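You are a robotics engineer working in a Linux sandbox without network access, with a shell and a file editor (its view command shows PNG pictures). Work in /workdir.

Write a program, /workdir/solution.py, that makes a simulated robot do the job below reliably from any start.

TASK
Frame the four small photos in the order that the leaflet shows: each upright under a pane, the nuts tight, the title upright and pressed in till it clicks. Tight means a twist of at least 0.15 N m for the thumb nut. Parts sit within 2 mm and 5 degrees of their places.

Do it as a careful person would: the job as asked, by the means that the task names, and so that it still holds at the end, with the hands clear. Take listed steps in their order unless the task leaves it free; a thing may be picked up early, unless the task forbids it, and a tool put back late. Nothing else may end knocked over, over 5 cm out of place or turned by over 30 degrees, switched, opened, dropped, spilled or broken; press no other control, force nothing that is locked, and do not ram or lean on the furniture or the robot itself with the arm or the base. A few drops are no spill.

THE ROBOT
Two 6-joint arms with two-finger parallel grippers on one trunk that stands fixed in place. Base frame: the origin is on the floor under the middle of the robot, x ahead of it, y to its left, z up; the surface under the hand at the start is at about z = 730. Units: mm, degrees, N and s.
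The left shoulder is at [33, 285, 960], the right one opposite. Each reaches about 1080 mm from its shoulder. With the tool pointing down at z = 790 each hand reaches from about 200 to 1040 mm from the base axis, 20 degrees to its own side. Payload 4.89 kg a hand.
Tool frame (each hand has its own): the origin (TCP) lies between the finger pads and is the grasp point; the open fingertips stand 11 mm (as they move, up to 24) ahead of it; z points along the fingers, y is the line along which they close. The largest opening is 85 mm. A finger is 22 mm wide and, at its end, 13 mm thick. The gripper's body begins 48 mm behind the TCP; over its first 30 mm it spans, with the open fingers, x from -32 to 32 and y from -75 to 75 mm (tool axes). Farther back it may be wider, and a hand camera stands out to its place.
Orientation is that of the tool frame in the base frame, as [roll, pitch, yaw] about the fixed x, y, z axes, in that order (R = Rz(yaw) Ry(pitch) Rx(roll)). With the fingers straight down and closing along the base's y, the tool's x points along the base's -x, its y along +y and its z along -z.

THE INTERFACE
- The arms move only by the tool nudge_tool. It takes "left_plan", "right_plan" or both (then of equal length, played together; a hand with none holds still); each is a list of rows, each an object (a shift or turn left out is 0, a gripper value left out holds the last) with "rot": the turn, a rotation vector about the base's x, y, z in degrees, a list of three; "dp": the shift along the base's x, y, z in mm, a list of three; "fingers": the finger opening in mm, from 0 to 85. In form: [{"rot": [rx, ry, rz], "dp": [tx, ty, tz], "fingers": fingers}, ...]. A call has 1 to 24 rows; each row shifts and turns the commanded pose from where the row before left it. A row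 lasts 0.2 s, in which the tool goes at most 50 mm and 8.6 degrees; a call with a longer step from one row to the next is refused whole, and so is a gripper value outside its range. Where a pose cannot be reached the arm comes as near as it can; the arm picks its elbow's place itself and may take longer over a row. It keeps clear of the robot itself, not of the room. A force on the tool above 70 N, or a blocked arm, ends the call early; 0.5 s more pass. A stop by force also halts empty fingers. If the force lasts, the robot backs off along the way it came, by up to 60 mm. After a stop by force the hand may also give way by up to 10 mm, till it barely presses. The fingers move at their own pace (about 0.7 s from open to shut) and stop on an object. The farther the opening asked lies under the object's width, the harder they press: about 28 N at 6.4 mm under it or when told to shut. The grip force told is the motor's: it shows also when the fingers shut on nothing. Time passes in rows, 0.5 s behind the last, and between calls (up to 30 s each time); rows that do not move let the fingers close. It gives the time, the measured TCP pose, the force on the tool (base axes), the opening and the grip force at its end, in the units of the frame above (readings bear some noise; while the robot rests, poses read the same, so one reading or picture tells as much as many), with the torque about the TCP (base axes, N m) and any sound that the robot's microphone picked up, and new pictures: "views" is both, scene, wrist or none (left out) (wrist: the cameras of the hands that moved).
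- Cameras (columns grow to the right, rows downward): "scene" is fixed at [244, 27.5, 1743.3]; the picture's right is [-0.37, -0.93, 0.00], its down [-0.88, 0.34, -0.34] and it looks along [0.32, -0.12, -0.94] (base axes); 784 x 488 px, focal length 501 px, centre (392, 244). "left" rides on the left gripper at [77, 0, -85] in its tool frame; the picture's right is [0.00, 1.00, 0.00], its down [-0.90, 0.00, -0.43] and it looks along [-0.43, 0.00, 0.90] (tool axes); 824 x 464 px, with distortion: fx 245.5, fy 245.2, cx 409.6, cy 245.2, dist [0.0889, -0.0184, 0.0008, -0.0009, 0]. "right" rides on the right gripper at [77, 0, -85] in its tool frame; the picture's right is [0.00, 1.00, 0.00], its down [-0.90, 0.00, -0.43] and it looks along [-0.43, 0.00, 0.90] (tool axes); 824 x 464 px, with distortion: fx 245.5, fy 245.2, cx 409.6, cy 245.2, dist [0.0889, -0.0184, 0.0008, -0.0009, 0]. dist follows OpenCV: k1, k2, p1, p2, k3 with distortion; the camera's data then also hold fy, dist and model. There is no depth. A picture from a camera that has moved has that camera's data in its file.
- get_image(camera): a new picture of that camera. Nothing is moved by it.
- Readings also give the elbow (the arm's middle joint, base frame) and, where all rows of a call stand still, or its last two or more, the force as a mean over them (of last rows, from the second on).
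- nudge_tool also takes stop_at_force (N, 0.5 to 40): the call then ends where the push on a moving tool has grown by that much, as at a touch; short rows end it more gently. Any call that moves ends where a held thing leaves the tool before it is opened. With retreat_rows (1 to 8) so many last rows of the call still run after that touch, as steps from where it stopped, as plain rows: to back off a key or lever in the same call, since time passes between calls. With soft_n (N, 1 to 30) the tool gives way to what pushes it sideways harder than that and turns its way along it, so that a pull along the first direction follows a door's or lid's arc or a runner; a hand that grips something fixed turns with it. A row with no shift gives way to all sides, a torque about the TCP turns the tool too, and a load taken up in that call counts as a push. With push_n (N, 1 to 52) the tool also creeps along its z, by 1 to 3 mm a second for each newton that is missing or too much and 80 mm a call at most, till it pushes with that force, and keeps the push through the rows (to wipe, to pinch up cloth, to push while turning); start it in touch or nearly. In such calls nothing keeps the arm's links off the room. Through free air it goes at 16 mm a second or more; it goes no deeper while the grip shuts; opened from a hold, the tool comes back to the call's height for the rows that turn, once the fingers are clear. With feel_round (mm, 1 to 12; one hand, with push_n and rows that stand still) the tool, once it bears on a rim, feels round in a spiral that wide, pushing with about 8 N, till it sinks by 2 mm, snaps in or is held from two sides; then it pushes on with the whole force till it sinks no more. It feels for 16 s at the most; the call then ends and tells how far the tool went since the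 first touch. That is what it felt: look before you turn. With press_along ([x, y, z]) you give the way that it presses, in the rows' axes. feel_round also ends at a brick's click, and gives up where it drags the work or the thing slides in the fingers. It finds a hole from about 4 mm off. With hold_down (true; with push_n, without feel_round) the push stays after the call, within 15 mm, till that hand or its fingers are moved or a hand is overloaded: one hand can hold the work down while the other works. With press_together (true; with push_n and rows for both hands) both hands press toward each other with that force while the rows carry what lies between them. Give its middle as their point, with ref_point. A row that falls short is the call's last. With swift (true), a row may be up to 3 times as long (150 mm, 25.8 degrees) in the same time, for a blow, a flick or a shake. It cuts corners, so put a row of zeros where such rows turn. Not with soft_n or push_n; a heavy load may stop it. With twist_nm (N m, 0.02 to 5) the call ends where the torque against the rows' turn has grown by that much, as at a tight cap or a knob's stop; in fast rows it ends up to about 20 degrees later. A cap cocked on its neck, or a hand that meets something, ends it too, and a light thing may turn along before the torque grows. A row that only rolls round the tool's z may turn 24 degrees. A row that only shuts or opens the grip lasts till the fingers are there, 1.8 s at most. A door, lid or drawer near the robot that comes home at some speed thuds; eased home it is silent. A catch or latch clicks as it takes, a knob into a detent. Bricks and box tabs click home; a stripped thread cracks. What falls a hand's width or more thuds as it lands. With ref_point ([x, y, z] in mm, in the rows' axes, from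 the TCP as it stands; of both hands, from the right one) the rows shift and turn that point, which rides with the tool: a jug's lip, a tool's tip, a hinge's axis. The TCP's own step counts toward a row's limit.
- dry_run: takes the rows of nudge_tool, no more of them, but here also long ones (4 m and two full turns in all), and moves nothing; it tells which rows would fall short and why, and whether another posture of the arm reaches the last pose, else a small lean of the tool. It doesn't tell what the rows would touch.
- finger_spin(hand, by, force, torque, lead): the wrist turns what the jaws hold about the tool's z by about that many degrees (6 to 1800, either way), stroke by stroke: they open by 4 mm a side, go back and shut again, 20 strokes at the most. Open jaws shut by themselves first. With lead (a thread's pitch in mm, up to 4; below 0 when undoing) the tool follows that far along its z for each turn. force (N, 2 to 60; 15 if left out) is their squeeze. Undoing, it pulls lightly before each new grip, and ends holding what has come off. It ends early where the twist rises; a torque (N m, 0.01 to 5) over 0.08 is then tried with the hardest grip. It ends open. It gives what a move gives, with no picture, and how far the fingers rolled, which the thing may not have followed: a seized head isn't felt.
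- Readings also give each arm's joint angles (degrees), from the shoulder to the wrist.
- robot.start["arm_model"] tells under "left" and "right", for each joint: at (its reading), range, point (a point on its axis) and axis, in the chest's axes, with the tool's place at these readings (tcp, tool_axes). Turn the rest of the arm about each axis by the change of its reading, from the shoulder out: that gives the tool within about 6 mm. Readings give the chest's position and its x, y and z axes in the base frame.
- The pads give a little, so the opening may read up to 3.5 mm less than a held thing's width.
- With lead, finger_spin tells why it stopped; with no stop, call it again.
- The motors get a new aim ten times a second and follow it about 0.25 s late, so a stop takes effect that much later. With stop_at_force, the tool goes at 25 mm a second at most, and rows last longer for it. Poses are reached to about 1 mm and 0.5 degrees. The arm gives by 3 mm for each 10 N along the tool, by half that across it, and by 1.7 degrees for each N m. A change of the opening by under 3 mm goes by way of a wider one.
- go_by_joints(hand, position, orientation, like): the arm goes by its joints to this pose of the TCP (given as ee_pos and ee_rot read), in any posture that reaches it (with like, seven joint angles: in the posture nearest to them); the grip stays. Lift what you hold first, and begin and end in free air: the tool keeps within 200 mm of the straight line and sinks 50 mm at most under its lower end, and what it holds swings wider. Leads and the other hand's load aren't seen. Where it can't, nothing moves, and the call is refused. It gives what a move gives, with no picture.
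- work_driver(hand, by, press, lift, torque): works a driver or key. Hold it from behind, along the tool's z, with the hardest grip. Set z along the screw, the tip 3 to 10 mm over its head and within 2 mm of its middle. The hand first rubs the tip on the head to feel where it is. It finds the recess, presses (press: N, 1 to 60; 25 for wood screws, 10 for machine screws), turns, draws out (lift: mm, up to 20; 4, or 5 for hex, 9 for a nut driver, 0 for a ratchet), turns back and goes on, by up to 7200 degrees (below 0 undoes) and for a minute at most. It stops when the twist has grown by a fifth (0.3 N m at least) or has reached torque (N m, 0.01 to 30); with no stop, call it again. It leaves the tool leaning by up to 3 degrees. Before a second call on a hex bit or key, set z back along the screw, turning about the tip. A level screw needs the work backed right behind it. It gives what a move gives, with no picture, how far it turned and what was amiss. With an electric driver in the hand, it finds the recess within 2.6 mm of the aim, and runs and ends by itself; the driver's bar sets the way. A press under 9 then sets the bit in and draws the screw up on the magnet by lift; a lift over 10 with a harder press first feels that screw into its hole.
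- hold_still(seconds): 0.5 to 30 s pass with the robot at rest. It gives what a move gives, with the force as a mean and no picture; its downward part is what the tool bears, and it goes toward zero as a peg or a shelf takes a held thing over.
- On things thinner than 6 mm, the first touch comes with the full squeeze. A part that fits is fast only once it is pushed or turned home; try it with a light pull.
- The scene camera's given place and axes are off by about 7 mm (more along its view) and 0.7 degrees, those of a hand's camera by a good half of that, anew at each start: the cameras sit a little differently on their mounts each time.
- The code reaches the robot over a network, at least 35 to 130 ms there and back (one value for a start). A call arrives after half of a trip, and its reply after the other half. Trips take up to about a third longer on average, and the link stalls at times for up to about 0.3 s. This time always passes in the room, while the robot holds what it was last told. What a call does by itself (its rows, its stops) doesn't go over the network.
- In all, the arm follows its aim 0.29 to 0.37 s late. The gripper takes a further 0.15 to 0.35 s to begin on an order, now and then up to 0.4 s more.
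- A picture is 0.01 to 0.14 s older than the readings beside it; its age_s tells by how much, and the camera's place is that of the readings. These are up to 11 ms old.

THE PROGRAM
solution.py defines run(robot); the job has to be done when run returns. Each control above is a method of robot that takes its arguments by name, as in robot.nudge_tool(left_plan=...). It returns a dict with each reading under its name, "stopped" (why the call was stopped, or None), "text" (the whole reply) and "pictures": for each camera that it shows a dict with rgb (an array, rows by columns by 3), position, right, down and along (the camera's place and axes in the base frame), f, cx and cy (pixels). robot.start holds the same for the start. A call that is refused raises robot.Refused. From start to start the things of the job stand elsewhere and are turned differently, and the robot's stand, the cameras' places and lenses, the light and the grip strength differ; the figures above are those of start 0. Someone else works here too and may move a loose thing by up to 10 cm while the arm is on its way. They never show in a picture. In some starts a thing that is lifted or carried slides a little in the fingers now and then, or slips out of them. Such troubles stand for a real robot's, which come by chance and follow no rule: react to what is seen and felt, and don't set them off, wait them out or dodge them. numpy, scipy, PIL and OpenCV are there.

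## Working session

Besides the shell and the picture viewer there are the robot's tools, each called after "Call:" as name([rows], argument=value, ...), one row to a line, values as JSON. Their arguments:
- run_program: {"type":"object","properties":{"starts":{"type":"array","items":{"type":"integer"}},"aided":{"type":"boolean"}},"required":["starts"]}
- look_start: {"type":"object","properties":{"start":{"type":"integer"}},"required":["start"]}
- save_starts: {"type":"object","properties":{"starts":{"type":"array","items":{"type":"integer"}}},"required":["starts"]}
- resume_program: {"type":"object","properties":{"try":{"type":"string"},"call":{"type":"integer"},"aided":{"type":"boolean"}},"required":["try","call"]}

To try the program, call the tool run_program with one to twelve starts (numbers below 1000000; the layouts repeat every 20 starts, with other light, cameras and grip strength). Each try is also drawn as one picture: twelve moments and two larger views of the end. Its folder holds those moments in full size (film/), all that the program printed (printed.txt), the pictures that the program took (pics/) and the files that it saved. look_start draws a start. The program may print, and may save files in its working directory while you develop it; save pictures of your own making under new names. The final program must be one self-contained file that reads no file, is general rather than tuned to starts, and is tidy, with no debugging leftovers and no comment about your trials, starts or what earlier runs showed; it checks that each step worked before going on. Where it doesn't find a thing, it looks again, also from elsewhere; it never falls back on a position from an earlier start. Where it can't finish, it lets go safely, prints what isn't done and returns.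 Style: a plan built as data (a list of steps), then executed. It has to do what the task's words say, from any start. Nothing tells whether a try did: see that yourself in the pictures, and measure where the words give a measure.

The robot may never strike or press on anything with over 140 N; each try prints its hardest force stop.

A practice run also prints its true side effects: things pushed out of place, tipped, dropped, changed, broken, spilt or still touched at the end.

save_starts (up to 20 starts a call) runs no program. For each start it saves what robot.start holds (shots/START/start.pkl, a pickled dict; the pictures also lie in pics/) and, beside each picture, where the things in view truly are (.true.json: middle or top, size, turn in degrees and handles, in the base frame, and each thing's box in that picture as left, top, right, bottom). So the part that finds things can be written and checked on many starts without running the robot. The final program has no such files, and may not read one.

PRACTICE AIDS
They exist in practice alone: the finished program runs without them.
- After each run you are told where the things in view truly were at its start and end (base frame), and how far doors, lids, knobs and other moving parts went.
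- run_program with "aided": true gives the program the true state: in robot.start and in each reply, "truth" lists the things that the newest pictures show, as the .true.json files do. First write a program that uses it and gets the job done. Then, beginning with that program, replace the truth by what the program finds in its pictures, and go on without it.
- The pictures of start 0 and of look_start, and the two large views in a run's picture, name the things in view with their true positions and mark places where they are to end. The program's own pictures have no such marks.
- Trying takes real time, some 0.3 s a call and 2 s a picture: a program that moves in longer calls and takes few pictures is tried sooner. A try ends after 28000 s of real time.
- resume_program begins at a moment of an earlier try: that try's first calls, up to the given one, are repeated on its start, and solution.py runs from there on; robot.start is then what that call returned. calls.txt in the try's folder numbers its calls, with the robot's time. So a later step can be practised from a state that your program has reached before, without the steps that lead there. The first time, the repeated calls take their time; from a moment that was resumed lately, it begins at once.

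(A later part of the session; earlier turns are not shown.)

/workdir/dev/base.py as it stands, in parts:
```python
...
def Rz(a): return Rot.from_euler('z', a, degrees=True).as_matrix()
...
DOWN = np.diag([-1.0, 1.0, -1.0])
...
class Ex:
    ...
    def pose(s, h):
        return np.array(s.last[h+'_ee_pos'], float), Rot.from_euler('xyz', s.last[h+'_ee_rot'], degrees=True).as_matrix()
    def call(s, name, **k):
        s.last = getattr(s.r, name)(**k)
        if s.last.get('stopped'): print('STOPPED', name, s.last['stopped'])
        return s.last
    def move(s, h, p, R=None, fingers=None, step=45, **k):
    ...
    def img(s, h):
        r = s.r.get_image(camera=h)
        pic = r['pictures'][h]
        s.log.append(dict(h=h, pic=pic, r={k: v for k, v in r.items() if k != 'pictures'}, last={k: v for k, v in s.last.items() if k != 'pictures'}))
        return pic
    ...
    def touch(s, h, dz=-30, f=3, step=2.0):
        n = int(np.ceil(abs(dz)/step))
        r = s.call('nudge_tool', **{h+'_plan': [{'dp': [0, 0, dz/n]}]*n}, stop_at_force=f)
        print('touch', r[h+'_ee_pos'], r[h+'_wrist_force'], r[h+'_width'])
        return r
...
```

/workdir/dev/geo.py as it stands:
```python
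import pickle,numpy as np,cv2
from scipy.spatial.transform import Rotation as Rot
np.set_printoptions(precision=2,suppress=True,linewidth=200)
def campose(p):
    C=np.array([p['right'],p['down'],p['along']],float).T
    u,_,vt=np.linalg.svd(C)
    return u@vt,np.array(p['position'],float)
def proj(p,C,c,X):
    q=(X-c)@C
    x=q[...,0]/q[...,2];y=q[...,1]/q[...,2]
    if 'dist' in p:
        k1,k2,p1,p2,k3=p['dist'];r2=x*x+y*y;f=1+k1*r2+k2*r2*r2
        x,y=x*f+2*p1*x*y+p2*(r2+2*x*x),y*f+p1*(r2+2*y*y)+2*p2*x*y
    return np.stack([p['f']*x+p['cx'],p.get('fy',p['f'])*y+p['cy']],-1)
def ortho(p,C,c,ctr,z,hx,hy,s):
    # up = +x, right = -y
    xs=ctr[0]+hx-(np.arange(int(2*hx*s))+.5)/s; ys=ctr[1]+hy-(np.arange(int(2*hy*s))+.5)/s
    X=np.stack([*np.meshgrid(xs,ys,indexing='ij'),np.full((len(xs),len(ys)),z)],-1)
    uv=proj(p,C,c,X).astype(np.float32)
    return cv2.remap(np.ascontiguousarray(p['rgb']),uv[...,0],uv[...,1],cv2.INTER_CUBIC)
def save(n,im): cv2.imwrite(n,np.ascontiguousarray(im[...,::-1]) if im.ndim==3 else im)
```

View /tmp/a.png

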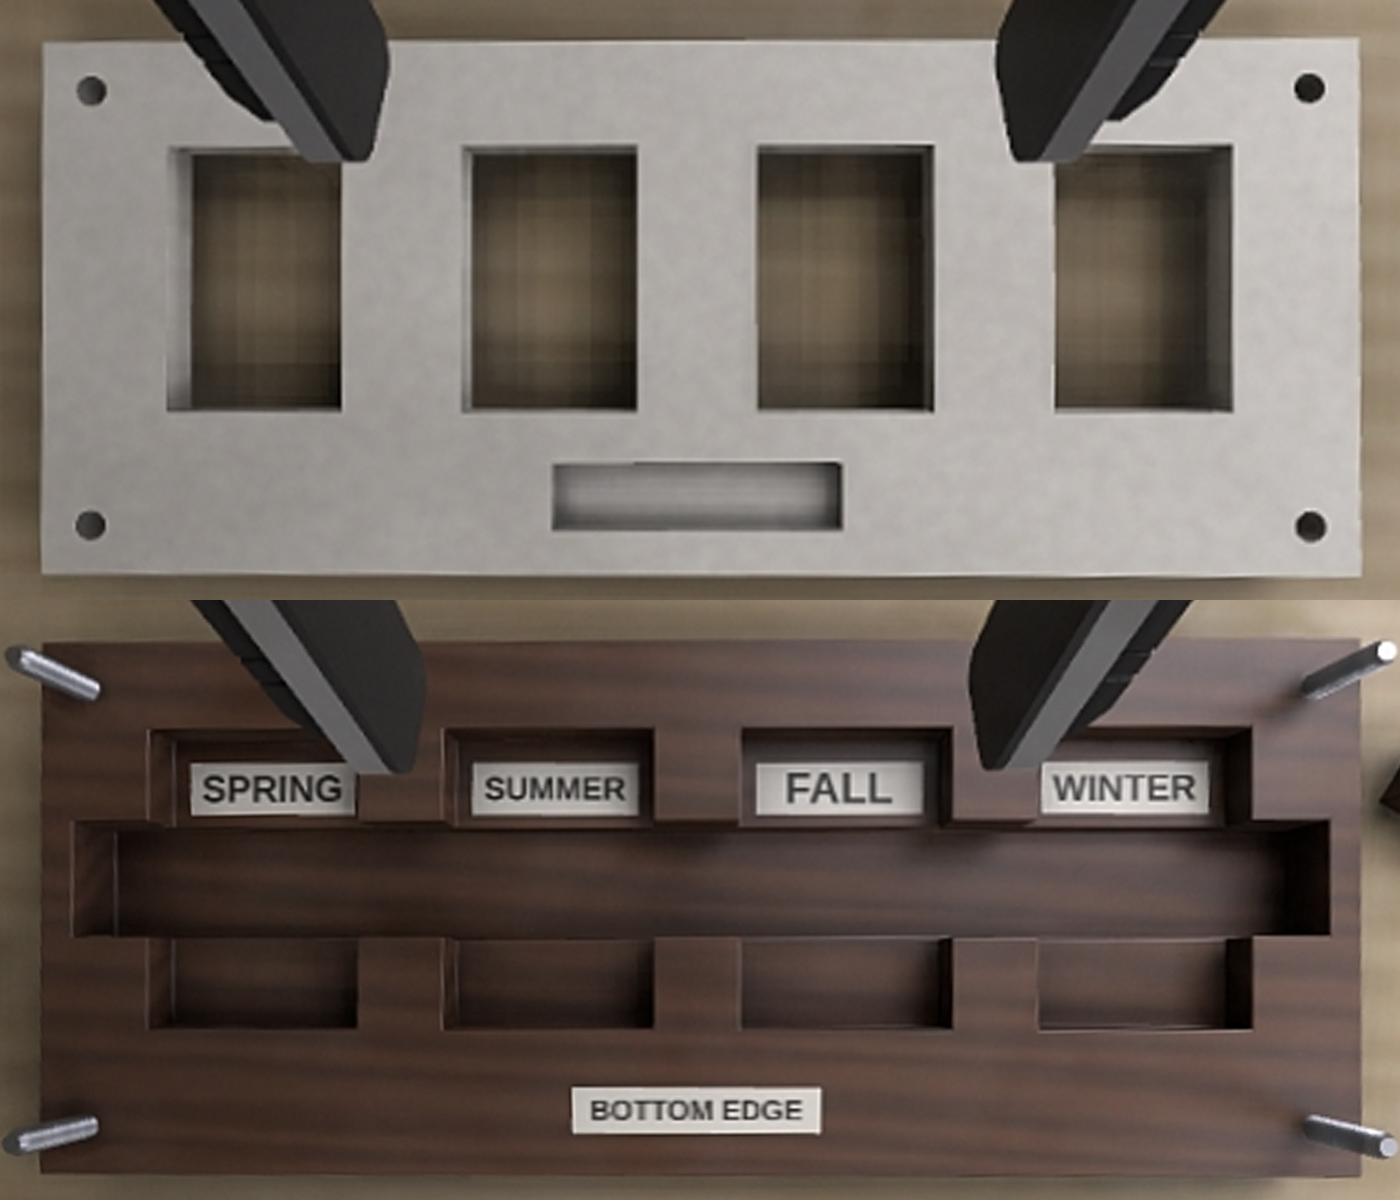

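```bash
cd /workdir/dev; cat > l3.py <<'EOF'
from geo import *
from scipy.ndimage import map_coordinates
from scipy.optimize import least_squares
import sys
L=pickle.load(open('../runs/003_start0/log.pkl','rb'))
def rect(cx,cy,w,h,hole,step=4,margin=3):
    P=[];N=[];T=[]
    for n,half,other in [((1,0),w/2,h/2),((-1,0),w/2,h/2),((0,1),h/2,w/2),((0,-1),h/2,w/2)]:
        n=np.array(n,float);t=np.array([-n[1],n[0]])
        for s in np.linspace(-other+margin,other-margin,max(2,int(2*other/step))):
            P.append([*(np.array([cx,cy])+n*half+t*s),0]);N.append([*(-n if hole else n),0]);T.append([*t,0])
    return np.array(P),np.array(N),np.array(T)
parts=[rect(0,0,130,320,0)]+[rect(7,y,64,42,1) for y in (-108,-36,36,108)]
P,N,T=[np.vstack(a) for a in zip(*parts)]
ID=np.concatenate([np.full(len(a[0]),i) for i,a in enumerate(parts)])
def Rv(v): return Rot.from_rotvec(v,degrees=True).as_matrix()
def measure(p,C,c,X,Nn,Tt,rng,gam):
    g=(p['rgb'].astype(np.float32)/255)**gam
    g=g.mean(2)
    uv=proj(p,C,c,X); t=proj(p,C,c,X+Tt*.5)-uv; t/=np.linalg.norm(t,axis=1)[:,None]
    n=np.stack([-t[:,1],t[:,0]],1); n*=np.sign(((proj(p,C,c,X+Nn*.5)-uv)*n).sum(1))[:,None]
    s=np.arange(-rng-2,rng+2.01,.25)
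    prof=0
    for a in (-1.5,-.5,.5,1.5):
        q=uv[:,None]+n[:,None]*s[None,:,None]+a*t[:,None]
        prof=prof+map_coordinates(g,[q[...,1],q[...,0]],order=1,mode='nearest')/4
    from scipy.ndimage import gaussian_filter1d
    d=-gaussian_filter1d(prof,3,axis=1,order=1)*4
    k=d[:,8:-8].argmax(1)+8; i=np.arange(len(k))
    a,b,c_=d[i,k-1],d[i,k],d[i,k+1]
    off=s[k]+.25*.5*(a-c_)/np.minimum(a-2*b+c_,-1e-9)
    ok=(b>0.02)&(uv[:,0]>5)&(uv[:,0]<818)&(uv[:,1]>5)&(uv[:,1]<458)&(((c-X)*Nn).sum(1)<0)&(uv[:,1]<278)
    return uv+n*off[:,None],n,ok
for h,idx in (('left',range(0,10)),('right',range(15,25))):
  for gam in (1,2.2):
   for mode in ('cam','tcp'):
    def base(i):
        l=L[i]
        if mode=='cam': return campose(l['pic'])
        r=l['last'];Pp=np.array(r[h+'_ee_pos']);R=Rot.from_euler('xyz',r[h+'_ee_rot'],degrees=True).as_matrix()
        return R@Rot.from_euler('zyx',[90,-25.5,0],degrees=True).as_matrix(),Pp+R@[77,0,-85]
    B={i:base(i) for i in idx}
    def cam(i,x):
        C,c=B[i]; return C@Rv(x[3:6]),c+C@x[:3]
    def obj(x):
        R=Rv([0,0,x[9]]); return P@R.T+x[6:9],N@R.T,T@R.T
    x=np.array([0,0,0,0,0,0,530,-50,759,0.,0,0,0])
    def pp(i,x):
        p=dict(L[i]['pic']);p['f']+=x[10];p['fy']+=x[10];p['cx']+=x[11];p['cy']+=x[12];return p
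    free=list(range(10)) if len(sys.argv)<2 else list(range(13))
    for rng in (12,6,3,2,2):
        M={i:measure(pp(i,x),*cam(i,x),*obj(x),rng,gam) for i in idx}
        def res(y,split=False):
            z=x.copy();z[free]=y
            X=obj(z)[0]
            r=[((proj(pp(i,z),*cam(i,z),X)-M[i][0])*M[i][1]).sum(1)[M[i][2]] for i in idx]
            return r if split else np.concatenate(r)
        x[free]=least_squares(res,x[free],loss='cauchy',f_scale=rng/6).x
    r=res(x[free],True)
    print(h,gam,mode,x,'mad',np.array([np.median(abs(a))*1.48 for a in r]))
EOF
python3 l3.py; python3 l3.py 1
```

```text
left 1 cam [ -1.46   0.44   6.66  -0.32   0.31   0.02 529.61 -49.92 758.32  -0.02   0.     0.     0.  ] mad [0.45 0.22 0.47 0.35 0.57 0.4  0.18 0.16 0.15 0.26]
left 1 tcp [ -0.99   0.39   6.68  -0.36   0.25  -0.23 529.86 -49.96 758.73   0.19   0.     0.     0.  ] mad [0.41 0.3  0.69 0.32 0.32 0.42 0.27 0.24 0.44 0.39]
left 2.2 cam [ -1.37   0.34   6.72  -0.33   0.29   0.02 529.59 -49.95 758.17  -0.02   0.     0.     0.  ] mad [0.57 0.25 0.5  0.28 0.65 0.37 0.16 0.12 0.13 0.27]
left 2.2 tcp [ -0.73   0.32   6.73  -0.36   0.19  -0.17 529.83 -50.   758.55   0.12   0.     0.     0.  ] mad [0.52 0.3  0.64 0.32 0.44 0.42 0.28 0.24 0.47 0.41]
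right 1 cam [ -2.96   3.45  -8.05  -0.24  -0.13   0.27 529.85 -49.76 757.99   0.13   0.     0.     0.  ] mad [0.25 0.38 0.26 0.29 0.19 0.18 0.2  0.29 0.2  0.23]
right 1 tcp [ -2.87   3.39  -7.76  -0.25  -0.15   0.28 529.98 -50.02 758.87   0.06   0.     0.     0.  ] mad [0.26 0.43 0.23 0.2  0.18 0.63 0.25 0.21 0.27 0.36]
right 2.2 cam [ -2.83   3.19  -7.68  -0.27  -0.16   0.2  529.87 -49.85 757.3    0.19   0.     0.     0.  ] mad [0.41 0.33 0.39 0.15 0.51 0.2  0.1  0.25 0.11 0.52]
right 2.2 tcp [ -2.8    3.17  -7.62  -0.28  -0.16   0.3  529.99 -50.05 758.38   0.04   0.     0.     0.  ] mad [0.5  0.48 0.47 0.36 0.45 0.58 0.16 0.3  0.13 0.72]
left 1 cam [ -2.26   0.09   5.87  -0.37   0.33   0.04 529.62 -49.89 758.29  -0.01   1.17  -0.93  -0.18] mad [0.46 0.3  0.46 0.28 0.51 0.2  0.22 0.19 0.17 0.26]
left 1 tcp [ -1.7    0.08   6.19  -0.29   0.33  -0.35 529.88 -50.01 758.55   0.34   1.11  -0.44  -0.69] mad [0.38 0.33 0.84 0.29 0.23 0.43 0.37 0.22 0.44 0.32]
left 2.2 cam [ -2.17   0.06   5.87  -0.38   0.31   0.05 529.59 -49.92 758.17  -0.03   1.2   -0.98  -0.15] mad [0.59 0.31 0.46 0.26 0.6  0.24 0.18 0.14 0.17 0.26]
left 2.2 tcp [ -1.59  -0.05   6.13  -0.29   0.29  -0.3  529.86 -50.05 758.32   0.29   1.36  -0.49  -0.76] mad [0.47 0.34 0.69 0.3  0.31 0.47 0.42 0.23 0.5  0.35]
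right 1 cam [ -3.37   3.27  -8.82  -0.3   -0.12   0.28 529.86 -49.75 757.8    0.13   1.22  -0.47   0.1 ] mad [0.25 0.37 0.27 0.22 0.13 0.23 0.19 0.27 0.14 0.19]
right 1 tcp [ -3.17   3.06  -8.05  -0.23  -0.13   0.27 530.   -50.02 758.75   0.07   0.62  -0.33  -0.49] mad [0.24 0.38 0.23 0.23 0.14 0.55 0.19 0.24 0.23 0.36]
right 2.2 cam [ -3.2    3.16  -8.93  -0.36  -0.16   0.25 529.88 -49.82 757.09   0.13   1.81  -0.51   0.42] mad [0.4  0.32 0.41 0.21 0.36 0.21 0.1  0.19 0.15 0.49]
right 2.2 tcp [ -3.35   2.53  -7.99  -0.27  -0.15   0.28 530.   -50.03 758.07   0.06   1.07  -0.66  -0.8 ] mad [0.31 0.43 0.36 0.38 0.34 0.45 0.24 0.36 0.08 0.58]
```

```bash
cd /workdir/dev; python3 - <<'EOF'
s=open('l3.py').read()
s=s[:s.index("for h,idx in")]
s+='''
for h,idx in (('left',range(0,10)),('right',range(15,25))):
    x0={'left':[-1,.4,6.7,-.36,.25,0],'right':[-2.9,3.4,-7.8,-.25,-.15,.28]}[h]
    for i in idx:
        l=L[i];p=dict(l['pic']);p['cx']-=.5;p['cy']-=.5
        C0,c0=campose(p)
        r=l['last'];Pp=np.array(r[h+'_ee_pos']);R=Rot.from_euler('xyz',r[h+'_ee_rot'],degrees=True).as_matrix()
        C1,c1=R@Rot.from_euler('zyx',[90,-25.5,0],degrees=True).as_matrix(),Pp+R@[77,0,-85]
        X=P+[530,-50,759]
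        cam=lambda x:(C0@Rv(x[3:6]),c0+C0@x[:3])
        x=np.array(x0,float)
        for rng in (4,2,2):
            M=measure(p,*cam(x),X,N,T,rng,1)
            res=lambda x:((proj(p,*cam(x),X)-M[0])*M[1]).sum(1)[M[2]]
            x=least_squares(res,x,loss='cauchy',f_scale=.3).x
        C,c=cam(x)
        # where the nominal mount would put the front's middle
        q=(np.array([530,-50,759])-c)@C
        Cn,cn=cam(np.array(x0)); 
        Ct,ct=C1@Rv(x0[3:]),c1+C1@x0[:3]
        print(i,M[2].sum(),round(np.median(abs(res(x)))*1.48,2),x,C1.T@(c-c1),Rot.from_matrix(C1.T@C).as_rotvec(degrees=True),cn+Cn@q-[530,-50,759],ct+Ct@q-[530,-50,759])
        if i in (1,16):
            im=cv2.resize(p['rgb'],None,fx=2,fy=2,interpolation=cv2.INTER_CUBIC)
            for uv,n,rr in zip(M[0][M[2]],M[1][M[2]],res(x)):
                a=uv*2+.5;b=a-n*rr*40
                cv2.line(im,tuple(a.round().astype(int)),tuple(b.round().astype(int)),(255,0,0))
            save(f'/tmp/r{i}.png',im[200:700,300:1400])
save('/tmp/a.png',np.vstack([cv2.imread(f'/tmp/r{i}.png')[...,::-1] for i in (1,16)]))
'''
open('l4.py','w').write(s)
EOF
python3 l4.py
```

```text
0 150 0.14 [-1.61  1.04  6.42 -0.32  0.25  0.01] [-1.03  0.25  7.15] [-0.33  0.07 -0.12] [-0.32  0.61 -0.46] [0.02 0.68 0.51]
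1 176 0.14 [-1.87  0.14  5.87 -0.39  0.31 -0.03] [-0.8  -0.01  6.84] [-0.39  0.2  -0.06] [ 0.16  0.65 -0.84] [ 0.3  -0.02  0.14]
2 155 0.19 [-1.58  0.59  6.63 -0.32  0.21  0.06] [-1.    1.02  6.7 ] [-0.3   0.12 -0.  ] [ 0.    0.73 -0.09] [-0.33  0.45 -0.28]
3 225 0.14 [-1.09  1.08  5.98 -0.27  0.19  0.01] [-0.71  0.32  6.6 ] [-0.24  0.1  -0.07] [-0.12  0.62 -0.59] [0.54 0.15 0.13]
4 218 0.15 [-3.65  0.49  6.35 -0.26  0.64  0.09] [-2.33  0.91  6.62] [-0.15  0.43 -0.03] [ 0.26  1.05 -0.79] [ 0.2   0.65 -0.31]
5 146 0.09 [-3.26 -0.45  5.84 -0.46  0.55  0.1 ] [-2.39 -0.43  6.03] [-0.4   0.4   0.12] [-0.69  1.21 -0.72] [-0.33  1.17 -0.47]
6 147 0.14 [-1.27 -0.95  5.56 -0.52  0.1  -0.03] [-0.72 -0.29  6.35] [-0.42  0.07  0.01] [-1.21  0.51 -0.9 ] [-0.57  0.3  -0.21]
7 202 0.1 [ 1.3  -1.03  3.88 -0.75 -0.51 -0.3 ] [ 1.37 -0.36  4.46] [-0.61 -0.5  -0.32] [-0.89  0.17 -2.67] [-0.56  0.04 -2.16]
8 203 0.1 [ 1.2  -0.9   3.88 -0.7  -0.5  -0.28] [ 1.17 -0.26  4.56] [-0.58 -0.47 -0.37] [-0.96  0.13 -2.65] [-0.62 -0.02 -2.05]
9 147 0.17 [-1.56  0.71  6.22 -0.33  0.25  0.05] [-1.29  0.23  6.69] [-0.41  0.21 -0.02] [ 0.02  0.56 -0.52] [ 0.    0.43 -0.02]
15 151 0.2 [-3.89  3.67 -8.82 -0.22 -0.13  0.44] [-3.43  2.97 -7.83] [-0.26 -0.13  0.39] [ 0.3   0.91 -0.99] [0.35 0.45 0.14]
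16 188 0.15 [-3.67  2.69 -9.19 -0.31 -0.12  0.38] [-2.74  2.93 -7.77] [-0.32 -0.21  0.31] [ 0.47  0.63 -1.38] [0.21 0.08 0.04]
17 159 0.18 [-3.68  3.89 -8.58 -0.22 -0.17  0.48] [-2.86  3.14 -7.76] [-0.28 -0.24  0.38] [ 0.19  0.87 -0.85] [0.08 0.28 0.13]
18 230 0.11 [-2.69  4.07 -9.02 -0.13 -0.25  0.42] [-2.45  3.6  -7.83] [-0.09 -0.27  0.34] [ 0.13  0.63 -1.07] [ 0.37 -0.06  0.06]
19 229 0.11 [-4.74  3.52 -8.84 -0.2   0.04  0.43] [-3.84  3.25 -8.02] [-0.2  -0.03  0.35] [ 0.29  0.63 -1.38] [ 0.36  0.42 -0.33]
20 159 0.08 [-4.21  2.8  -9.06 -0.32 -0.    0.49] [-3.67  2.68 -7.68] [-0.21 -0.1   0.46] [-0.33  0.91 -1.15] [-0.09  0.95  0.34]
21 156 0.12 [-2.38  2.61 -9.11 -0.32 -0.33  0.34] [-2.37  3.03 -7.76] [-0.2  -0.35  0.29] [-0.58  0.66 -1.12] [-0.46  0.36  0.19]
22 186 0.12 [-2.53  3.79 -8.64 -0.14 -0.31  0.34] [-2.64  2.83 -7.78] [-0.25 -0.29  0.29] [ 0.31 -0.1  -0.81] [ 0.49 -0.33  0.17]
23 155 0.11 [-3.18  3.65 -9.01 -0.2  -0.13  0.46] [-3.97  2.94 -7.78] [-0.24 -0.02  0.45] [ 0.06 -0.31 -1.19] [ 0.28 -0.69  0.14]
24 155 0.17 [-3.83  3.78 -8.89 -0.22 -0.12  0.44] [-3.08  3.1  -7.71] [-0.28 -0.23  0.36] [ 0.22  0.83 -1.11] [0.14 0.49 0.18]
```

View /tmp/a.png

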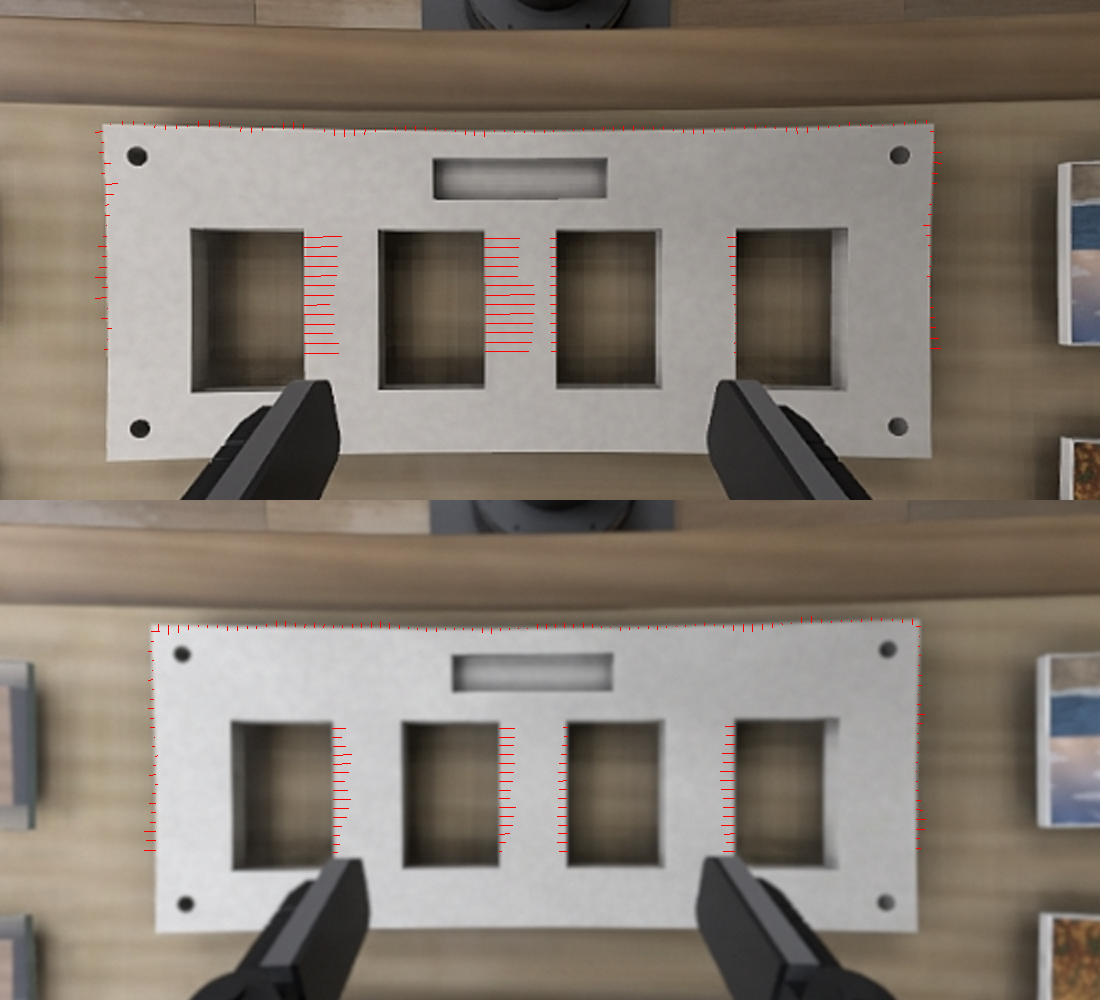

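```bash
cd /workdir && cat dev/base.py > solution.py && cat >> solution.py <<'EOF'

def run(robot):
    e = Ex(robot)
    def show(tag, h='left'):
        r = e.last
        print(tag, r['t'], r[h+'_ee_pos'], r[h+'_ee_rot'], r[h+'_wrist_force'], r[h+'_moment'], r[h+'_width'], r[h+'_finger_force'], r['text'].split('\n')[-1] if 'chest axes' not in r['text'].split('\n')[-1] else '')
    e.move('right', [500, -500, 1050])
    h = 'left'
    e.move(h, [625, 285, 820], DOWN, fingers=70); show('arrive')
    for i in range(3):
        e.call('nudge_tool', left_plan=[{'dp': [0, 0, 0]}]); show('zero')
    e.call('hold_still', seconds=1); show('hold')
    for d in ([.2, 0, 0],)*4 + ([-.2, 0, 0],)*4 + ([0, .5, 0],)*3 + ([0, -.5, 0],)*3 + ([0, 0, -1],)*3 + ([0, 0, -5],)*2+ ([0, 0, 5],)*2:
        e.call('nudge_tool', left_plan=[{'dp': d}]); show(d)
    for d in ([0, 0, .2],)*3 + ([0, 0, -.2],)*3 + ([.2, 0, 0],)*2:
        e.call('nudge_tool', left_plan=[{'rot': d}]); show(('rot', d))
    for i in range(4):
        e.move(h, [625, 285, 800], Rz(4) @ DOWN); show('servo')
    for i in range(2):
        e.move(h, [625, 285, 747+20.9], Rz(4) @ DOWN); show('servo')
    e.img(h)
    e.call('nudge_tool', left_plan=[{'fingers': 44}]); show('grip')
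    e.call('hold_still', seconds=0.5); show('hold')
    e.img(h)
    e.move(h, [625, 285, 815]); show('lift')
    e.img(h)
    e.move(h, [714, 58, 815], DOWN); show('over')
    e.img(h)
    for i in range(4):
        e.move(h, [714, 58, 757+2+19], DOWN); show('servo')
    e.img(h)
    e.touch(h, -12, 3, 1); show('touch')
    e.img(h)
    e.call('nudge_tool', left_plan=[{'fingers': 56}]); show('open')
    e.img(h)
    e.move(h, [714, 58, 820], DOWN); show('up')
    e.img(h)
    e.save()
EOF
```

```text
(no output)
```

Call:
run_program(starts=[0], aided=true)

```text
start 0: the program ran to its end; ended at 59 s after 60 calls; force stops 0; side effects: none; picture: runs/004_start0/film.png
truly, at the start (base frame, mm): pocketed back board middle [707.0, -50.0, 757.0], turned -90.0 degrees; small poppy photo middle [625.0, 285.0, 751.0], turned -86.0 degrees; acrylic pane middle [515.0, -385.0, 751.0], turned -93.0 degrees; small beach photo middle [515.0, 190.0, 751.0], turned -89.0 degrees; acrylic pane middle [515.0, -290.0, 751.0], turned -91.0 degrees; small autumn photo middle [625.0, 190.0, 751.0], turned -92.0 degrees; acrylic pane middle [625.0, -385.0, 751.0], turned -89.0 degrees; small snow photo middle [515.0, 285.0, 751.0], turned -95.0 degrees; acrylic pane middle [625.0, -290.0, 751.0], turned -87.0 degrees; four-window front middle [530.0, -50.0, 754.0], turned -90.0 degrees; thumb nut middle [697.0, 156.0, 744.0], turned -71.0 degrees; thumb nut middle [637.0, 359.0, 739.0], turned -11.0 degrees; thumb nut middle [799.0, 173.0, 744.0], turned 41.0 degrees; thumb nut middle [699.0, 251.0, 744.0], turned 45.0 degrees; title plate middle [725.0, -264.0, 745.0], turned -122.0 degrees; seasons frame parts board middle [625.0, -50.0, 739.0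], turned -90.0 degrees
truly, at the end (base frame, mm): pocketed back board middle [707.0, -50.0, 757.0], turned -90.0 degrees; small poppy photo middle [714.0, 58.0, 751.0], turned -90.0 degrees; acrylic pane middle [515.0, -385.0, 751.0], turned -93.0 degrees; small beach photo middle [515.0, 190.0, 751.0], turned -89.0 degrees; acrylic pane middle [515.0, -290.0, 751.0], turned -91.0 degrees; small autumn photo middle [625.0, 190.0, 751.0], turned -92.0 degrees; acrylic pane middle [625.0, -385.0, 751.0], turned -89.0 degrees; small snow photo middle [515.0, 285.0, 751.0], turned -95.0 degrees; acrylic pane middle [625.0, -290.0, 751.0], turned -87.0 degrees; four-window front middle [530.0, -50.0, 754.0], turned -90.0 degrees; thumb nut middle [697.0, 156.0, 744.0], turned -71.0 degrees; thumb nut middle [637.0, 359.0, 739.0], turned -11.0 degrees; thumb nut middle [799.0, 173.0, 744.0], turned 41.0 degrees; thumb nut middle [699.0, 251.0, 744.0], turned 45.0 degrees; title plate middle [725.0, -264.0, 745.0], turned -122.0 degrees; seasons frame parts board middle [625.0, -50.0, 739.0], turned -90.0 degrees
.5, -0.3, 0.4] [-0.01, 0.02, -0.01] 70.5 0.0 
('rot', [0, 0, -0.2]) 34.0 [626.0, 284.3, 817.5] [-180.0, 0.0, -180.0] [-0.4, 0.0, -1.1] [0.0, -0.01, 0.01] 70.5 0.1 
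('rot', [0.2, 0, 0]) 34.9 [626.1, 285.2, 817.5] [-180.0, 0.0, -180.0] [-0.4, -0.3, -0.9] [-0.02, -0.03, 0.01] 70.5 0.0 
('rot', [0.2, 0, 0]) 35.9 [626.1, 285.4, 816.3] [179.5, 0.2, -180.0] [0.1, 0.1, 0.7] [-0.01, 0.04, 0.02] 70.5 0.0 
servo 36.8 [623.5, 283.8, 800.2] [-179.9, 0.0, -176.0] [-0.6, -0.3, -0.4] [0.03, -0.04, 0.02] 70.5 0.0 
servo 37.8 [625.3, 285.7, 800.3] [-179.9, 0.0, -176.1] [-0.1, -0.1, 0.6] [0.0, 0.0, 0.0] 70.5 0.1 
servo 38.7 [625.3, 285.6, 800.4] [-179.9, 0.0, -176.1] [0.4, -0.7, -0.1] [-0.02, 0.04, -0.03] 70.5 0.0 
servo 39.9 [624.8, 284.5, 800.3] [-180.0, -0.3, -175.7] [0.0, 0.0, -0.3] [0.01, -0.01, 0.01] 70.5 0.0 
servo 40.8 [624.6, 285.7, 767.5] [179.7, 0.1, -176.1] [0.0, 0.9, 0.0] [0.01, -0.01, 0.02] 70.5 0.1 
servo 41.8 [625.3, 285.6, 768.6] [-179.9, 0.0, -176.1] [0.6, 0.3, -0.7] [0.02, 0.01, -0.03] 70.5 0.0 
grip 43.9 [625.3, 285.6, 768.7] [-179.9, 0.0, -176.1] [0.1, 0.5, 0.6] [0.01, -0.03, 0.01] 50.0 21.6 
hold 45.1 [625.3, 285.6, 768.7] [-179.9, 0.0, -176.1] [0.0, 0.2, 0.4] [0.02, 0.04, -0.02] 50.0 21.1 
lift 46.4 [624.7, 283.4, 814.4] [-179.9, 0.0, -176.1] [-0.2, -0.1, 0.4] [0.0, 0.02, 0.0] 50.0 21.9 
over 49.3 [714.1, 61.8, 814.5] [180.0, 0.0, -180.0] [0.4, 0.8, -0.4] [0.03, 0.01, 0.02] 50.0 21.3 
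servo 51.3 [713.6, 55.7, 777.9] [180.0, 0.0, -180.0] [0.0, 0.5, 0.2] [0.0, 0.01, 0.0] 50.0 22.3 
servo 52.2 [715.3, 57.3, 778.0] [180.0, 0.0, -180.0] [0.7, 0.0, -0.4] [0.01, -0.02, -0.01] 50.0 21.0 
servo 53.1 [714.0, 57.6, 777.9] [180.0, 0.1, -180.0] [0.4, 0.1, 0.1] [-0.02, 0.03, 0.03] 50.0 21.4 
servo 54.1 [713.9, 57.6, 777.9] [180.0, 0.0, -180.0] [-0.1, -0.1, -1.0] [0.02, 0.0, 0.03] 50.0 21.8 
STOPPED nudge_tool stopped in row 5 (left hand): the force on the tool changed by as much as was asked; the commanded pose now lies on the row's line, as far along as the tool got
touch [714.0, 57.7, 775.1] [-1.1, 0.2, -0.4] 50.0
touch 56.0 [714.0, 57.7, 775.1] [180.0, 0.0, -180.0] [-1.1, 0.2, -0.4] [-0.03, -0.02, -0.02] 50.0 21.1 stopped in row 5 (left hand): the force on the tool changed by as much as was asked; the commanded pose now lies on the row's line, as far along as the tool got
open 57.8 [714.0, 57.6, 775.2] [180.0, 0.0, -180.0] [-0.7, 0.0, -0.4] [0.0, -0.04, 0.0] 55.9 0.0 
up 58.9 [713.0, 58.1, 820.5] [180.0, 0.1, -180.0] [-0.2, -0.2, 0.2] [0.01, 0.01, 0.0] 55.9 0.0
```

```bash
cd /workdir; d=$(ls -d runs/* | tail -1); ls $d/pics | grep png | tr '\n' ' '; head -42 $d/printed.txt | cut -c1-110
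```

```text
000_left.png 000_right.png 000_scene.png 049_left.png 053_left.png 055_left.png 057_left.png 063_left.png 065_left.png 068_left.png 070_left.png arrive 3.9 [626.9, 285.4, 821.8] [-179.9, -0.1, 180.0] [0.7, 0.0, -0.2] [0.04, -0.02, 0.0] 70.5 0.0 
zero 4.8 [626.9, 285.2, 821.8] [-180.0, 0.0, 180.0] [-0.4, -0.3, -0.7] [0.02, 0.01, -0.01] 70.5 0.0 
zero 5.7 [626.9, 285.2, 821.7] [-180.0, 0.0, 180.0] [-0.1, 1.1, 0.6] [0.01, -0.03, -0.01] 70.5 0.2 
zero 6.7 [626.9, 285.2, 821.8] [-180.0, 0.0, 180.0] [-0.5, -0.5, 0.3] [-0.01, 0.0, -0.04] 70.5 0.1 
hold 8.3 [626.9, 285.2, 821.8] [-180.0, 0.0, 180.0] [0.9, -0.1, 0.7] [-0.01, 0.0, 0.03] 70.5 0.0 
[0.2, 0, 0] 9.2 [627.1, 285.3, 820.6] [-180.0, 0.0, 180.0] [0.7, -0.3, 0.6] [0.01, -0.02, -0.01] 70.5 0.2 
[0.2, 0, 0] 10.2 [627.6, 286.4, 820.7] [-180.0, 0.0, 180.0] [-0.2, -0.6, 0.5] [0.0, 0.01, 0.01] 70.5 0.2 
[0.2, 0, 0] 11.1 [627.2, 285.3, 820.5] [-180.0, 0.0, 180.0] [0.1, -1.3, 0.9] [0.04, 0.01, 0.01] 70.5 0.1 
[0.2, 0, 0] 12.1 [627.2, 285.3, 820.6] [-180.0, 0.0, 180.0] [-0.2, 0.4, 0.5] [-0.01, 0.0, 0.01] 70.5 0.0 
[-0.2, 0, 0] 13.0 [625.2, 285.9, 820.0] [-180.0, 0.0, 180.0] [0.4, 0.1, 0.1] [0.03, 0.02, -0.02] 70.5 0.1 
[-0.2, 0, 0] 14.0 [625.3, 285.9, 820.0] [-180.0, 0.0, 180.0] [0.7, 0.5, 0.2] [-0.02, 0.0, -0.05] 70.5 0.0 
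[-0.2, 0, 0] 15.0 [625.0, 285.0, 819.7] [-180.0, 0.0, 180.0] [-0.1, -0.3, 0.5] [0.0, 0.01, 0.01] 70.5 0.1 
[-0.2, 0, 0] 15.9 [625.1, 285.0, 820.9] [-180.0, 0.0, 180.0] [-1.1, 0.1, 0.1] [0.01, 0.02, 0.02] 70.5 0.1 
[0, 0.5, 0] 16.9 [625.0, 284.9, 819.9] [-180.0, 0.0, 180.0] [-0.2, -0.4, -0.1] [0.01, 0.01, -0.01] 70.5 0.0 
[0, 0.5, 0] 17.9 [624.4, 286.3, 820.6] [-180.0, 0.0, 180.0] [-0.1, 0.5, 0.0] [0.03, -0.05, 0.01] 70.5 0.1 
[0, 0.5, 0] 18.8 [624.8, 287.0, 820.0] [-180.0, 0.0, 180.0] [1.0, 0.2, -0.9] [0.01, -0.03, 0.02] 70.5 0.0 
[0, -0.5, 0] 19.8 [624.5, 286.2, 819.9] [-180.0, 0.0, 180.0] [-0.2, -0.2, -0.3] [0.01, -0.01, 0.01] 70.5 0.1 
[0, -0.5, 0] 20.7 [624.5, 286.3, 819.9] [-180.0, 0.0, 180.0] [-0.4, 0.1, 0.2] [0.0, 0.03, 0.0] 70.5 0.2 
[0, -0.5, 0] 21.6 [625.5, 285.8, 819.8] [-180.0, 0.0, 180.0] [0.3, -0.3, -0.4] [0.02, 0.02, -0.04] 70.5 0.0 
[0, 0, -1] 22.6 [625.4, 285.8, 817.7] [-180.0, 0.0, 180.0] [0.3, 0.8, -0.3] [-0.01, -0.07, 0.02] 70.5 0.1 
[0, 0, -1] 23.5 [625.3, 285.8, 817.8] [-180.0, 0.0, 180.0] [0.9, -0.7, -0.1] [0.01, 0.0, -0.01] 70.5 0.1 
[0, 0, -1] 24.5 [625.5, 285.7, 816.6] [-180.0, 0.0, 180.0] [-0.6, -0.4, 0.0] [-0.01, 0.0, -0.02] 70.5 0.0 
[0, 0, -5] 25.4 [625.0, 284.9, 811.8] [-180.0, 0.0, 180.0] [-0.1, 0.9, -0.2] [0.01, -0.01, -0.03] 70.5 0.1 
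[0, 0, -5] 26.4 [625.1, 284.8, 806.9] [-180.0, 0.0, 180.0] [-0.3, 0.6, 0.6] [0.01, 0.02, -0.02] 70.5 0.0 
[0, 0, 5] 27.3 [624.1, 285.2, 811.8] [-180.0, 0.0, 180.0] [-0.7, -0.4, 0.2] [-0.01, 0.0, -0.01] 70.5 0.1 
[0, 0, 5] 28.2 [624.8, 284.9, 817.3] [-180.0, 0.0, 180.0] [-0.1, -0.2, 0.3] [0.0, 0.02, 0.02] 70.5 0.0 
('rot', [0, 0, 0.2]) 29.2 [624.8, 284.9, 817.5] [-180.0, 0.0, 180.0] [0.8, -0.2, 0.3] [-0.01, -0.01, 0.0] 70.5
('rot', [0, 0, 0.2]) 30.2 [624.8, 284.9, 817.4] [-180.0, 0.0, -179.5] [0.5, -0.4, 0.0] [0.0, -0.02, 0.0] 70.5 
('rot', [0, 0, 0.2]) 31.1 [624.8, 284.8, 817.4] [-180.0, 0.0, -179.5] [0.3, -0.3, -0.7] [-0.01, 0.01, 0.03] 70
('rot', [0, 0, -0.2]) 32.0 [626.0, 284.3, 817.4] [-180.0, 0.0, -179.5] [-0.5, 0.5, -0.1] [-0.01, 0.0, 0.0] 70.
('rot', [0, 0, -0.2]) 33.0 [626.0, 284.3, 817.4] [-180.0, 0.0, -179.5] [-0.5, -0.3, 0.4] [-0.01, 0.02, -0.01] 
('rot', [0, 0, -0.2]) 34.0 [626.0, 284.3, 817.5] [-180.0, 0.0, -180.0] [-0.4, 0.0, -1.1] [0.0, -0.01, 0.01] 70
('rot', [0.2, 0, 0]) 34.9 [626.1, 285.2, 817.5] [-180.0, 0.0, -180.0] [-0.4, -0.3, -0.9] [-0.02, -0.03, 0.01] 
('rot', [0.2, 0, 0]) 35.9 [626.1, 285.4, 816.3] [179.5, 0.2, -180.0] [0.1, 0.1, 0.7] [-0.01, 0.04, 0.02] 70.5 
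servo 36.8 [623.5, 283.8, 800.2] [-179.9, 0.0, -176.0] [-0.6, -0.3, -0.4] [0.03, -0.04, 0.02] 70.5 0.0 
servo 37.8 [625.3, 285.7, 800.3] [-179.9, 0.0, -176.1] [-0.1, -0.1, 0.6] [0.0, 0.0, 0.0] 70.5 0.1 
servo 38.7 [625.3, 285.6, 800.4] [-179.9, 0.0, -176.1] [0.4, -0.7, -0.1] [-0.02, 0.04, -0.03] 70.5 0.0 
servo 39.9 [624.8, 284.5, 800.3] [-180.0, -0.3, -175.7] [0.0, 0.0, -0.3] [0.01, -0.01, 0.01] 70.5 0.0 
servo 40.8 [624.6, 285.7, 767.5] [179.7, 0.1, -176.1] [0.0, 0.9, 0.0] [0.01, -0.01, 0.02] 70.5 0.1 
servo 41.8 [625.3, 285.6, 768.6] [-179.9, 0.0, -176.1] [0.6, 0.3, -0.7] [0.02, 0.01, -0.03] 70.5 0.0 
grip 43.9 [625.3, 285.6, 768.7] [-179.9, 0.0, -176.1] [0.1, 0.5, 0.6] [0.01, -0.03, 0.01] 50.0 21.6 
hold 45.1 [625.3, 285.6, 768.7] [-179.9, 0.0, -176.1] [0.0, 0.2, 0.4] [0.02, 0.04, -0.02] 50.0 21.1 
```

```bash
cd /workdir && cat dev/base.py > solution.py && cat >> solution.py <<'EOF'

def run(robot):
    e = Ex(robot)
    h = 'left'
    e.move(h, [700, 150, 850], DOWN)
    cmd = np.array([700., 150, 850]); cr = np.zeros(3)
    def go(tag, rows, **k):
        nonlocal cmd, cr
        e.call('nudge_tool', left_plan=rows, **k)
        for r in rows:
            cmd = cmd + r.get('dp', [0, 0, 0]); cr = cr + r.get('rot', [0, 0, 0])
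        p, R = e.pose(h)
        rv = Rot.from_matrix(R @ DOWN.T).as_rotvec(degrees=True)
        print(tag, np.round(cmd - [700, 150, 850], 2), np.round(p - cmd, 1), np.round(rv - cr, 1), e.last['left_joint angles'])
    go('zero', [{'dp': [0, 0, 0]}])
    for i in range(6): go('cycle', [{'dp': [0, 0, 10]}, {'dp': [0, 0, -10]}])
    for i in range(6): go('slowcycle', [{'dp': [0, 0, 4]}] + [{'dp': [0, 0, -1]}]*4)
    for i in range(14): go('x', [{'dp': [0.15, 0, 0]}])
    for i in range(8): go('tiny', [{'dp': [0.01, 0, 0]}])
    for i in range(14): go('z', [{'dp': [0, 0, -0.5]}])
    for i in range(6): go('zf', [{'dp': [0, 0, -1]}]*2, stop_at_force=10)
    for i in range(6): go('xf', [{'dp': [0.2, 0, 0]}], stop_at_force=10)
    for i in range(6): go('xs', [{'dp': [0.2, 0, 0]}], soft_n=10)
    for i in range(6): go('x0', [{'dp': [0.2, 0, 0]}] + [{'dp': [0, 0, 0]}]*4)
EOF
cd dev; python3 -c "
from geo import *
L=pickle.load(open('../runs/004_start0/log.pkl','rb'))
ims=[cv2.resize(L[i]['pic']['rgb'][::-1,::-1][60:340,210:620],None,fx=2,fy=2,interpolation=cv2.INTER_CUBIC) for i in (0,2,3,4,6,7)]
save('/tmp/a.png',np.vstack([np.hstack(ims[i:i+2]) for i in (0,2,4)]))
"
```

```text
(no output)
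```

Call:
run_program(starts=[0], aided=true)

```text
start 0: the program ran to its end; ended at 83 s after 74 calls; force stops 0; side effects: none; picture: runs/005_start0/film.png
truly, at the start (base frame, mm): pocketed back board middle [707.0, -50.0, 757.0], turned -90.0 degrees; small poppy photo middle [625.0, 285.0, 751.0], turned -86.0 degrees; acrylic pane middle [515.0, -385.0, 751.0], turned -93.0 degrees; small beach photo middle [515.0, 190.0, 751.0], turned -89.0 degrees; acrylic pane middle [515.0, -290.0, 751.0], turned -91.0 degrees; small autumn photo middle [625.0, 190.0, 751.0], turned -92.0 degrees; acrylic pane middle [625.0, -385.0, 751.0], turned -89.0 degrees; small snow photo middle [515.0, 285.0, 751.0], turned -95.0 degrees; acrylic pane middle [625.0, -290.0, 751.0], turned -87.0 degrees; four-window front middle [530.0, -50.0, 754.0], turned -90.0 degrees; thumb nut middle [697.0, 156.0, 744.0], turned -71.0 degrees; thumb nut middle [637.0, 359.0, 739.0], turned -11.0 degrees; thumb nut middle [799.0, 173.0, 744.0], turned 41.0 degrees; thumb nut middle [699.0, 251.0, 744.0], turned 45.0 degrees; title plate middle [725.0, -264.0, 745.0], turned -122.0 degrees; seasons frame parts board middle [625.0, -50.0, 739.0], turned -90.0 degrees
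truly, at the end (base frame, mm): pocketed back board middle [707.0, -50.0, 757.0], turned -90.0 degrees; small poppy photo middle [625.0, 285.0, 751.0], turned -86.0 degrees; acrylic pane middle [515.0, -385.0, 751.0], turned -93.0 degrees; small beach photo middle [515.0, 190.0, 751.0], turned -89.0 degrees; acrylic pane middle [515.0, -290.0, 751.0], turned -91.0 degrees; small autumn photo middle [625.0, 190.0, 751.0], turned -92.0 degrees; acrylic pane middle [625.0, -385.0, 751.0], turned -89.0 degrees; small snow photo middle [515.0, 285.0, 751.0], turned -95.0 degrees; acrylic pane middle [625.0, -290.0, 751.0], turned -87.0 degrees; four-window front middle [530.0, -50.0, 754.0], turned -90.0 degrees; thumb nut middle [697.0, 156.0, 744.0], turned -71.0 degrees; thumb nut middle [637.0, 359.0, 739.0], turned -11.0 degrees; thumb nut middle [799.0, 173.0, 744.0], turned 41.0 degrees; thumb nut middle [699.0, 251.0, 744.0], turned 45.0 degrees; title plate middle [725.0, -264.0, 745.0], turned -122.0 degrees; seasons frame parts board middle [625.0, -50.0, 739.0], turned -90.0 degrees
 11.8]
z [ 2.18  0.   -7.  ] [-0.3 -1.   0.7] [-0. -0.  0.] [11.8, 36.9, 0.0, 86.2, 123.1, 90.0, 11.8]
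zf [ 2.18  0.   -9.  ] [-0.5  0.2  0.7] [-0. -0.  0.] [11.7, 37.0, 0.0, 86.4, 123.4, 90.0, 11.7]
zf [  2.18   0.   -11.  ] [ 0.3 -0.4  0.7] [-0. -0.  0.] [11.7, 37.2, 0.0, 86.3, 123.5, 90.0, 11.7]
zf [  2.18   0.   -13.  ] [-0.6 -0.2 -0.1] [-0. -0.  0.] [11.7, 37.4, 0.0, 86.6, 123.9, 90.0, 11.7]
zf [  2.18   0.   -15.  ] [-0.6 -0.1 -0.2] [-0. -0.  0.] [11.7, 37.5, 0.0, 86.6, 124.2, 90.0, 11.7]
zf [  2.18   0.   -17.  ] [-1.3  0.1 -0.1] [-0. -0.  0.] [11.7, 37.6, 0.0, 86.9, 124.5, 90.0, 11.7]
zf [  2.18   0.   -19.  ] [-1.4  0.  -0.2] [-0. -0.  0.] [11.7, 37.7, 0.0, 87.0, 124.7, 90.0, 11.7]
xf [  2.38   0.   -19.  ] [-1.6  0.  -0.1] [-0. -0.  0.] [11.7, 37.7, 0.0, 87.0, 124.7, 90.0, 11.7]
xf [  2.58   0.   -19.  ] [-0.8 -0.1 -0.1] [-0. -0.  0.] [11.7, 37.8, 0.0, 86.8, 124.6, 90.0, 11.7]
xf [  2.78   0.   -19.  ] [-1.  -0.1  0. ] [-0. -0.  0.] [11.7, 37.8, 0.0, 86.8, 124.6, 90.0, 11.7]
xf [  2.98   0.   -19.  ] [-1.2 -0.1  0. ] [-0. -0.  0.] [11.7, 37.8, 0.0, 86.8, 124.6, 90.0, 11.7]
xf [  3.18   0.   -19.  ] [-1.6 -0.2  0.8] [-0. -0.  0.] [11.7, 37.8, 0.0, 86.8, 124.5, 90.0, 11.7]
xf [  3.38   0.   -19.  ] [-0.8 -0.6  0.9] [-0. -0.  0.] [11.8, 37.9, 0.0, 86.5, 124.4, 90.0, 11.8]
xs [  3.58   0.   -19.  ] [-1.  -0.5  1. ] [-0. -0.  0.] [11.7, 37.9, 0.0, 86.6, 124.4, 90.0, 11.8]
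xs [  3.78   0.   -19.  ] [-1.2 -0.6  1. ] [-0. -0.  0.] [11.7, 37.9, 0.0, 86.6, 124.4, 90.0, 11.8]
xs [  3.98   0.   -19.  ] [-0.5 -1.   0.8] [-0. -0.  0.] [11.8, 38.0, 0.0, 86.3, 124.3, 90.0, 11.8]
xs [  4.18   0.   -19.  ] [-0.7 -1.   0.9] [-0. -0.  0.] [11.8, 38.0, 0.0, 86.4, 124.3, 90.0, 11.8]
xs [  4.38   0.   -19.  ] [-0.9 -1.   0.9] [-0. -0.  0.] [11.8, 38.0, 0.0, 86.4, 124.3, 90.0, 11.8]
xs [  4.58   0.   -19.  ] [-1.1 -1.   0.9] [-0. -0.  0.] [11.8, 38.0, 0.0, 86.4, 124.3, 90.0, 11.8]
x0 [  4.78   0.   -19.  ] [-0.4 -1.4  0.9] [-0. -0.  0.] [11.8, 38.1, 0.0, 86.1, 124.2, 90.0, 11.8]
x0 [  4.98   0.   -19.  ] [-0.6 -1.4  0.9] [-0. -0.  0.] [11.8, 38.1, 0.0, 86.1, 124.2, 90.0, 11.8]
x0 [  5.18   0.   -19.  ] [-0.8 -1.4  0.9] [-0. -0.  0.] [11.8, 38.1, 0.0, 86.1, 124.2, 90.0, 11.8]
x0 [  5.38   0.   -19.  ] [-0.5 -0.4  0.8] [-0. -0.  0.] [11.7, 38.1, 0.0, 86.2, 124.2, 90.0, 11.7]
x0 [  5.58   0.   -19.  ] [-0.7 -0.4  0.8] [-0. -0.  0.] [11.7, 38.1, 0.0, 86.2, 124.2, 90.0, 11.7]
x0 [  5.78   0.   -19.  ] [-0.9 -0.4  0.8] [-0. -0.  0.] [11.7, 38.1, 0.0, 86.2, 124.2, 90.0, 11.7]
```

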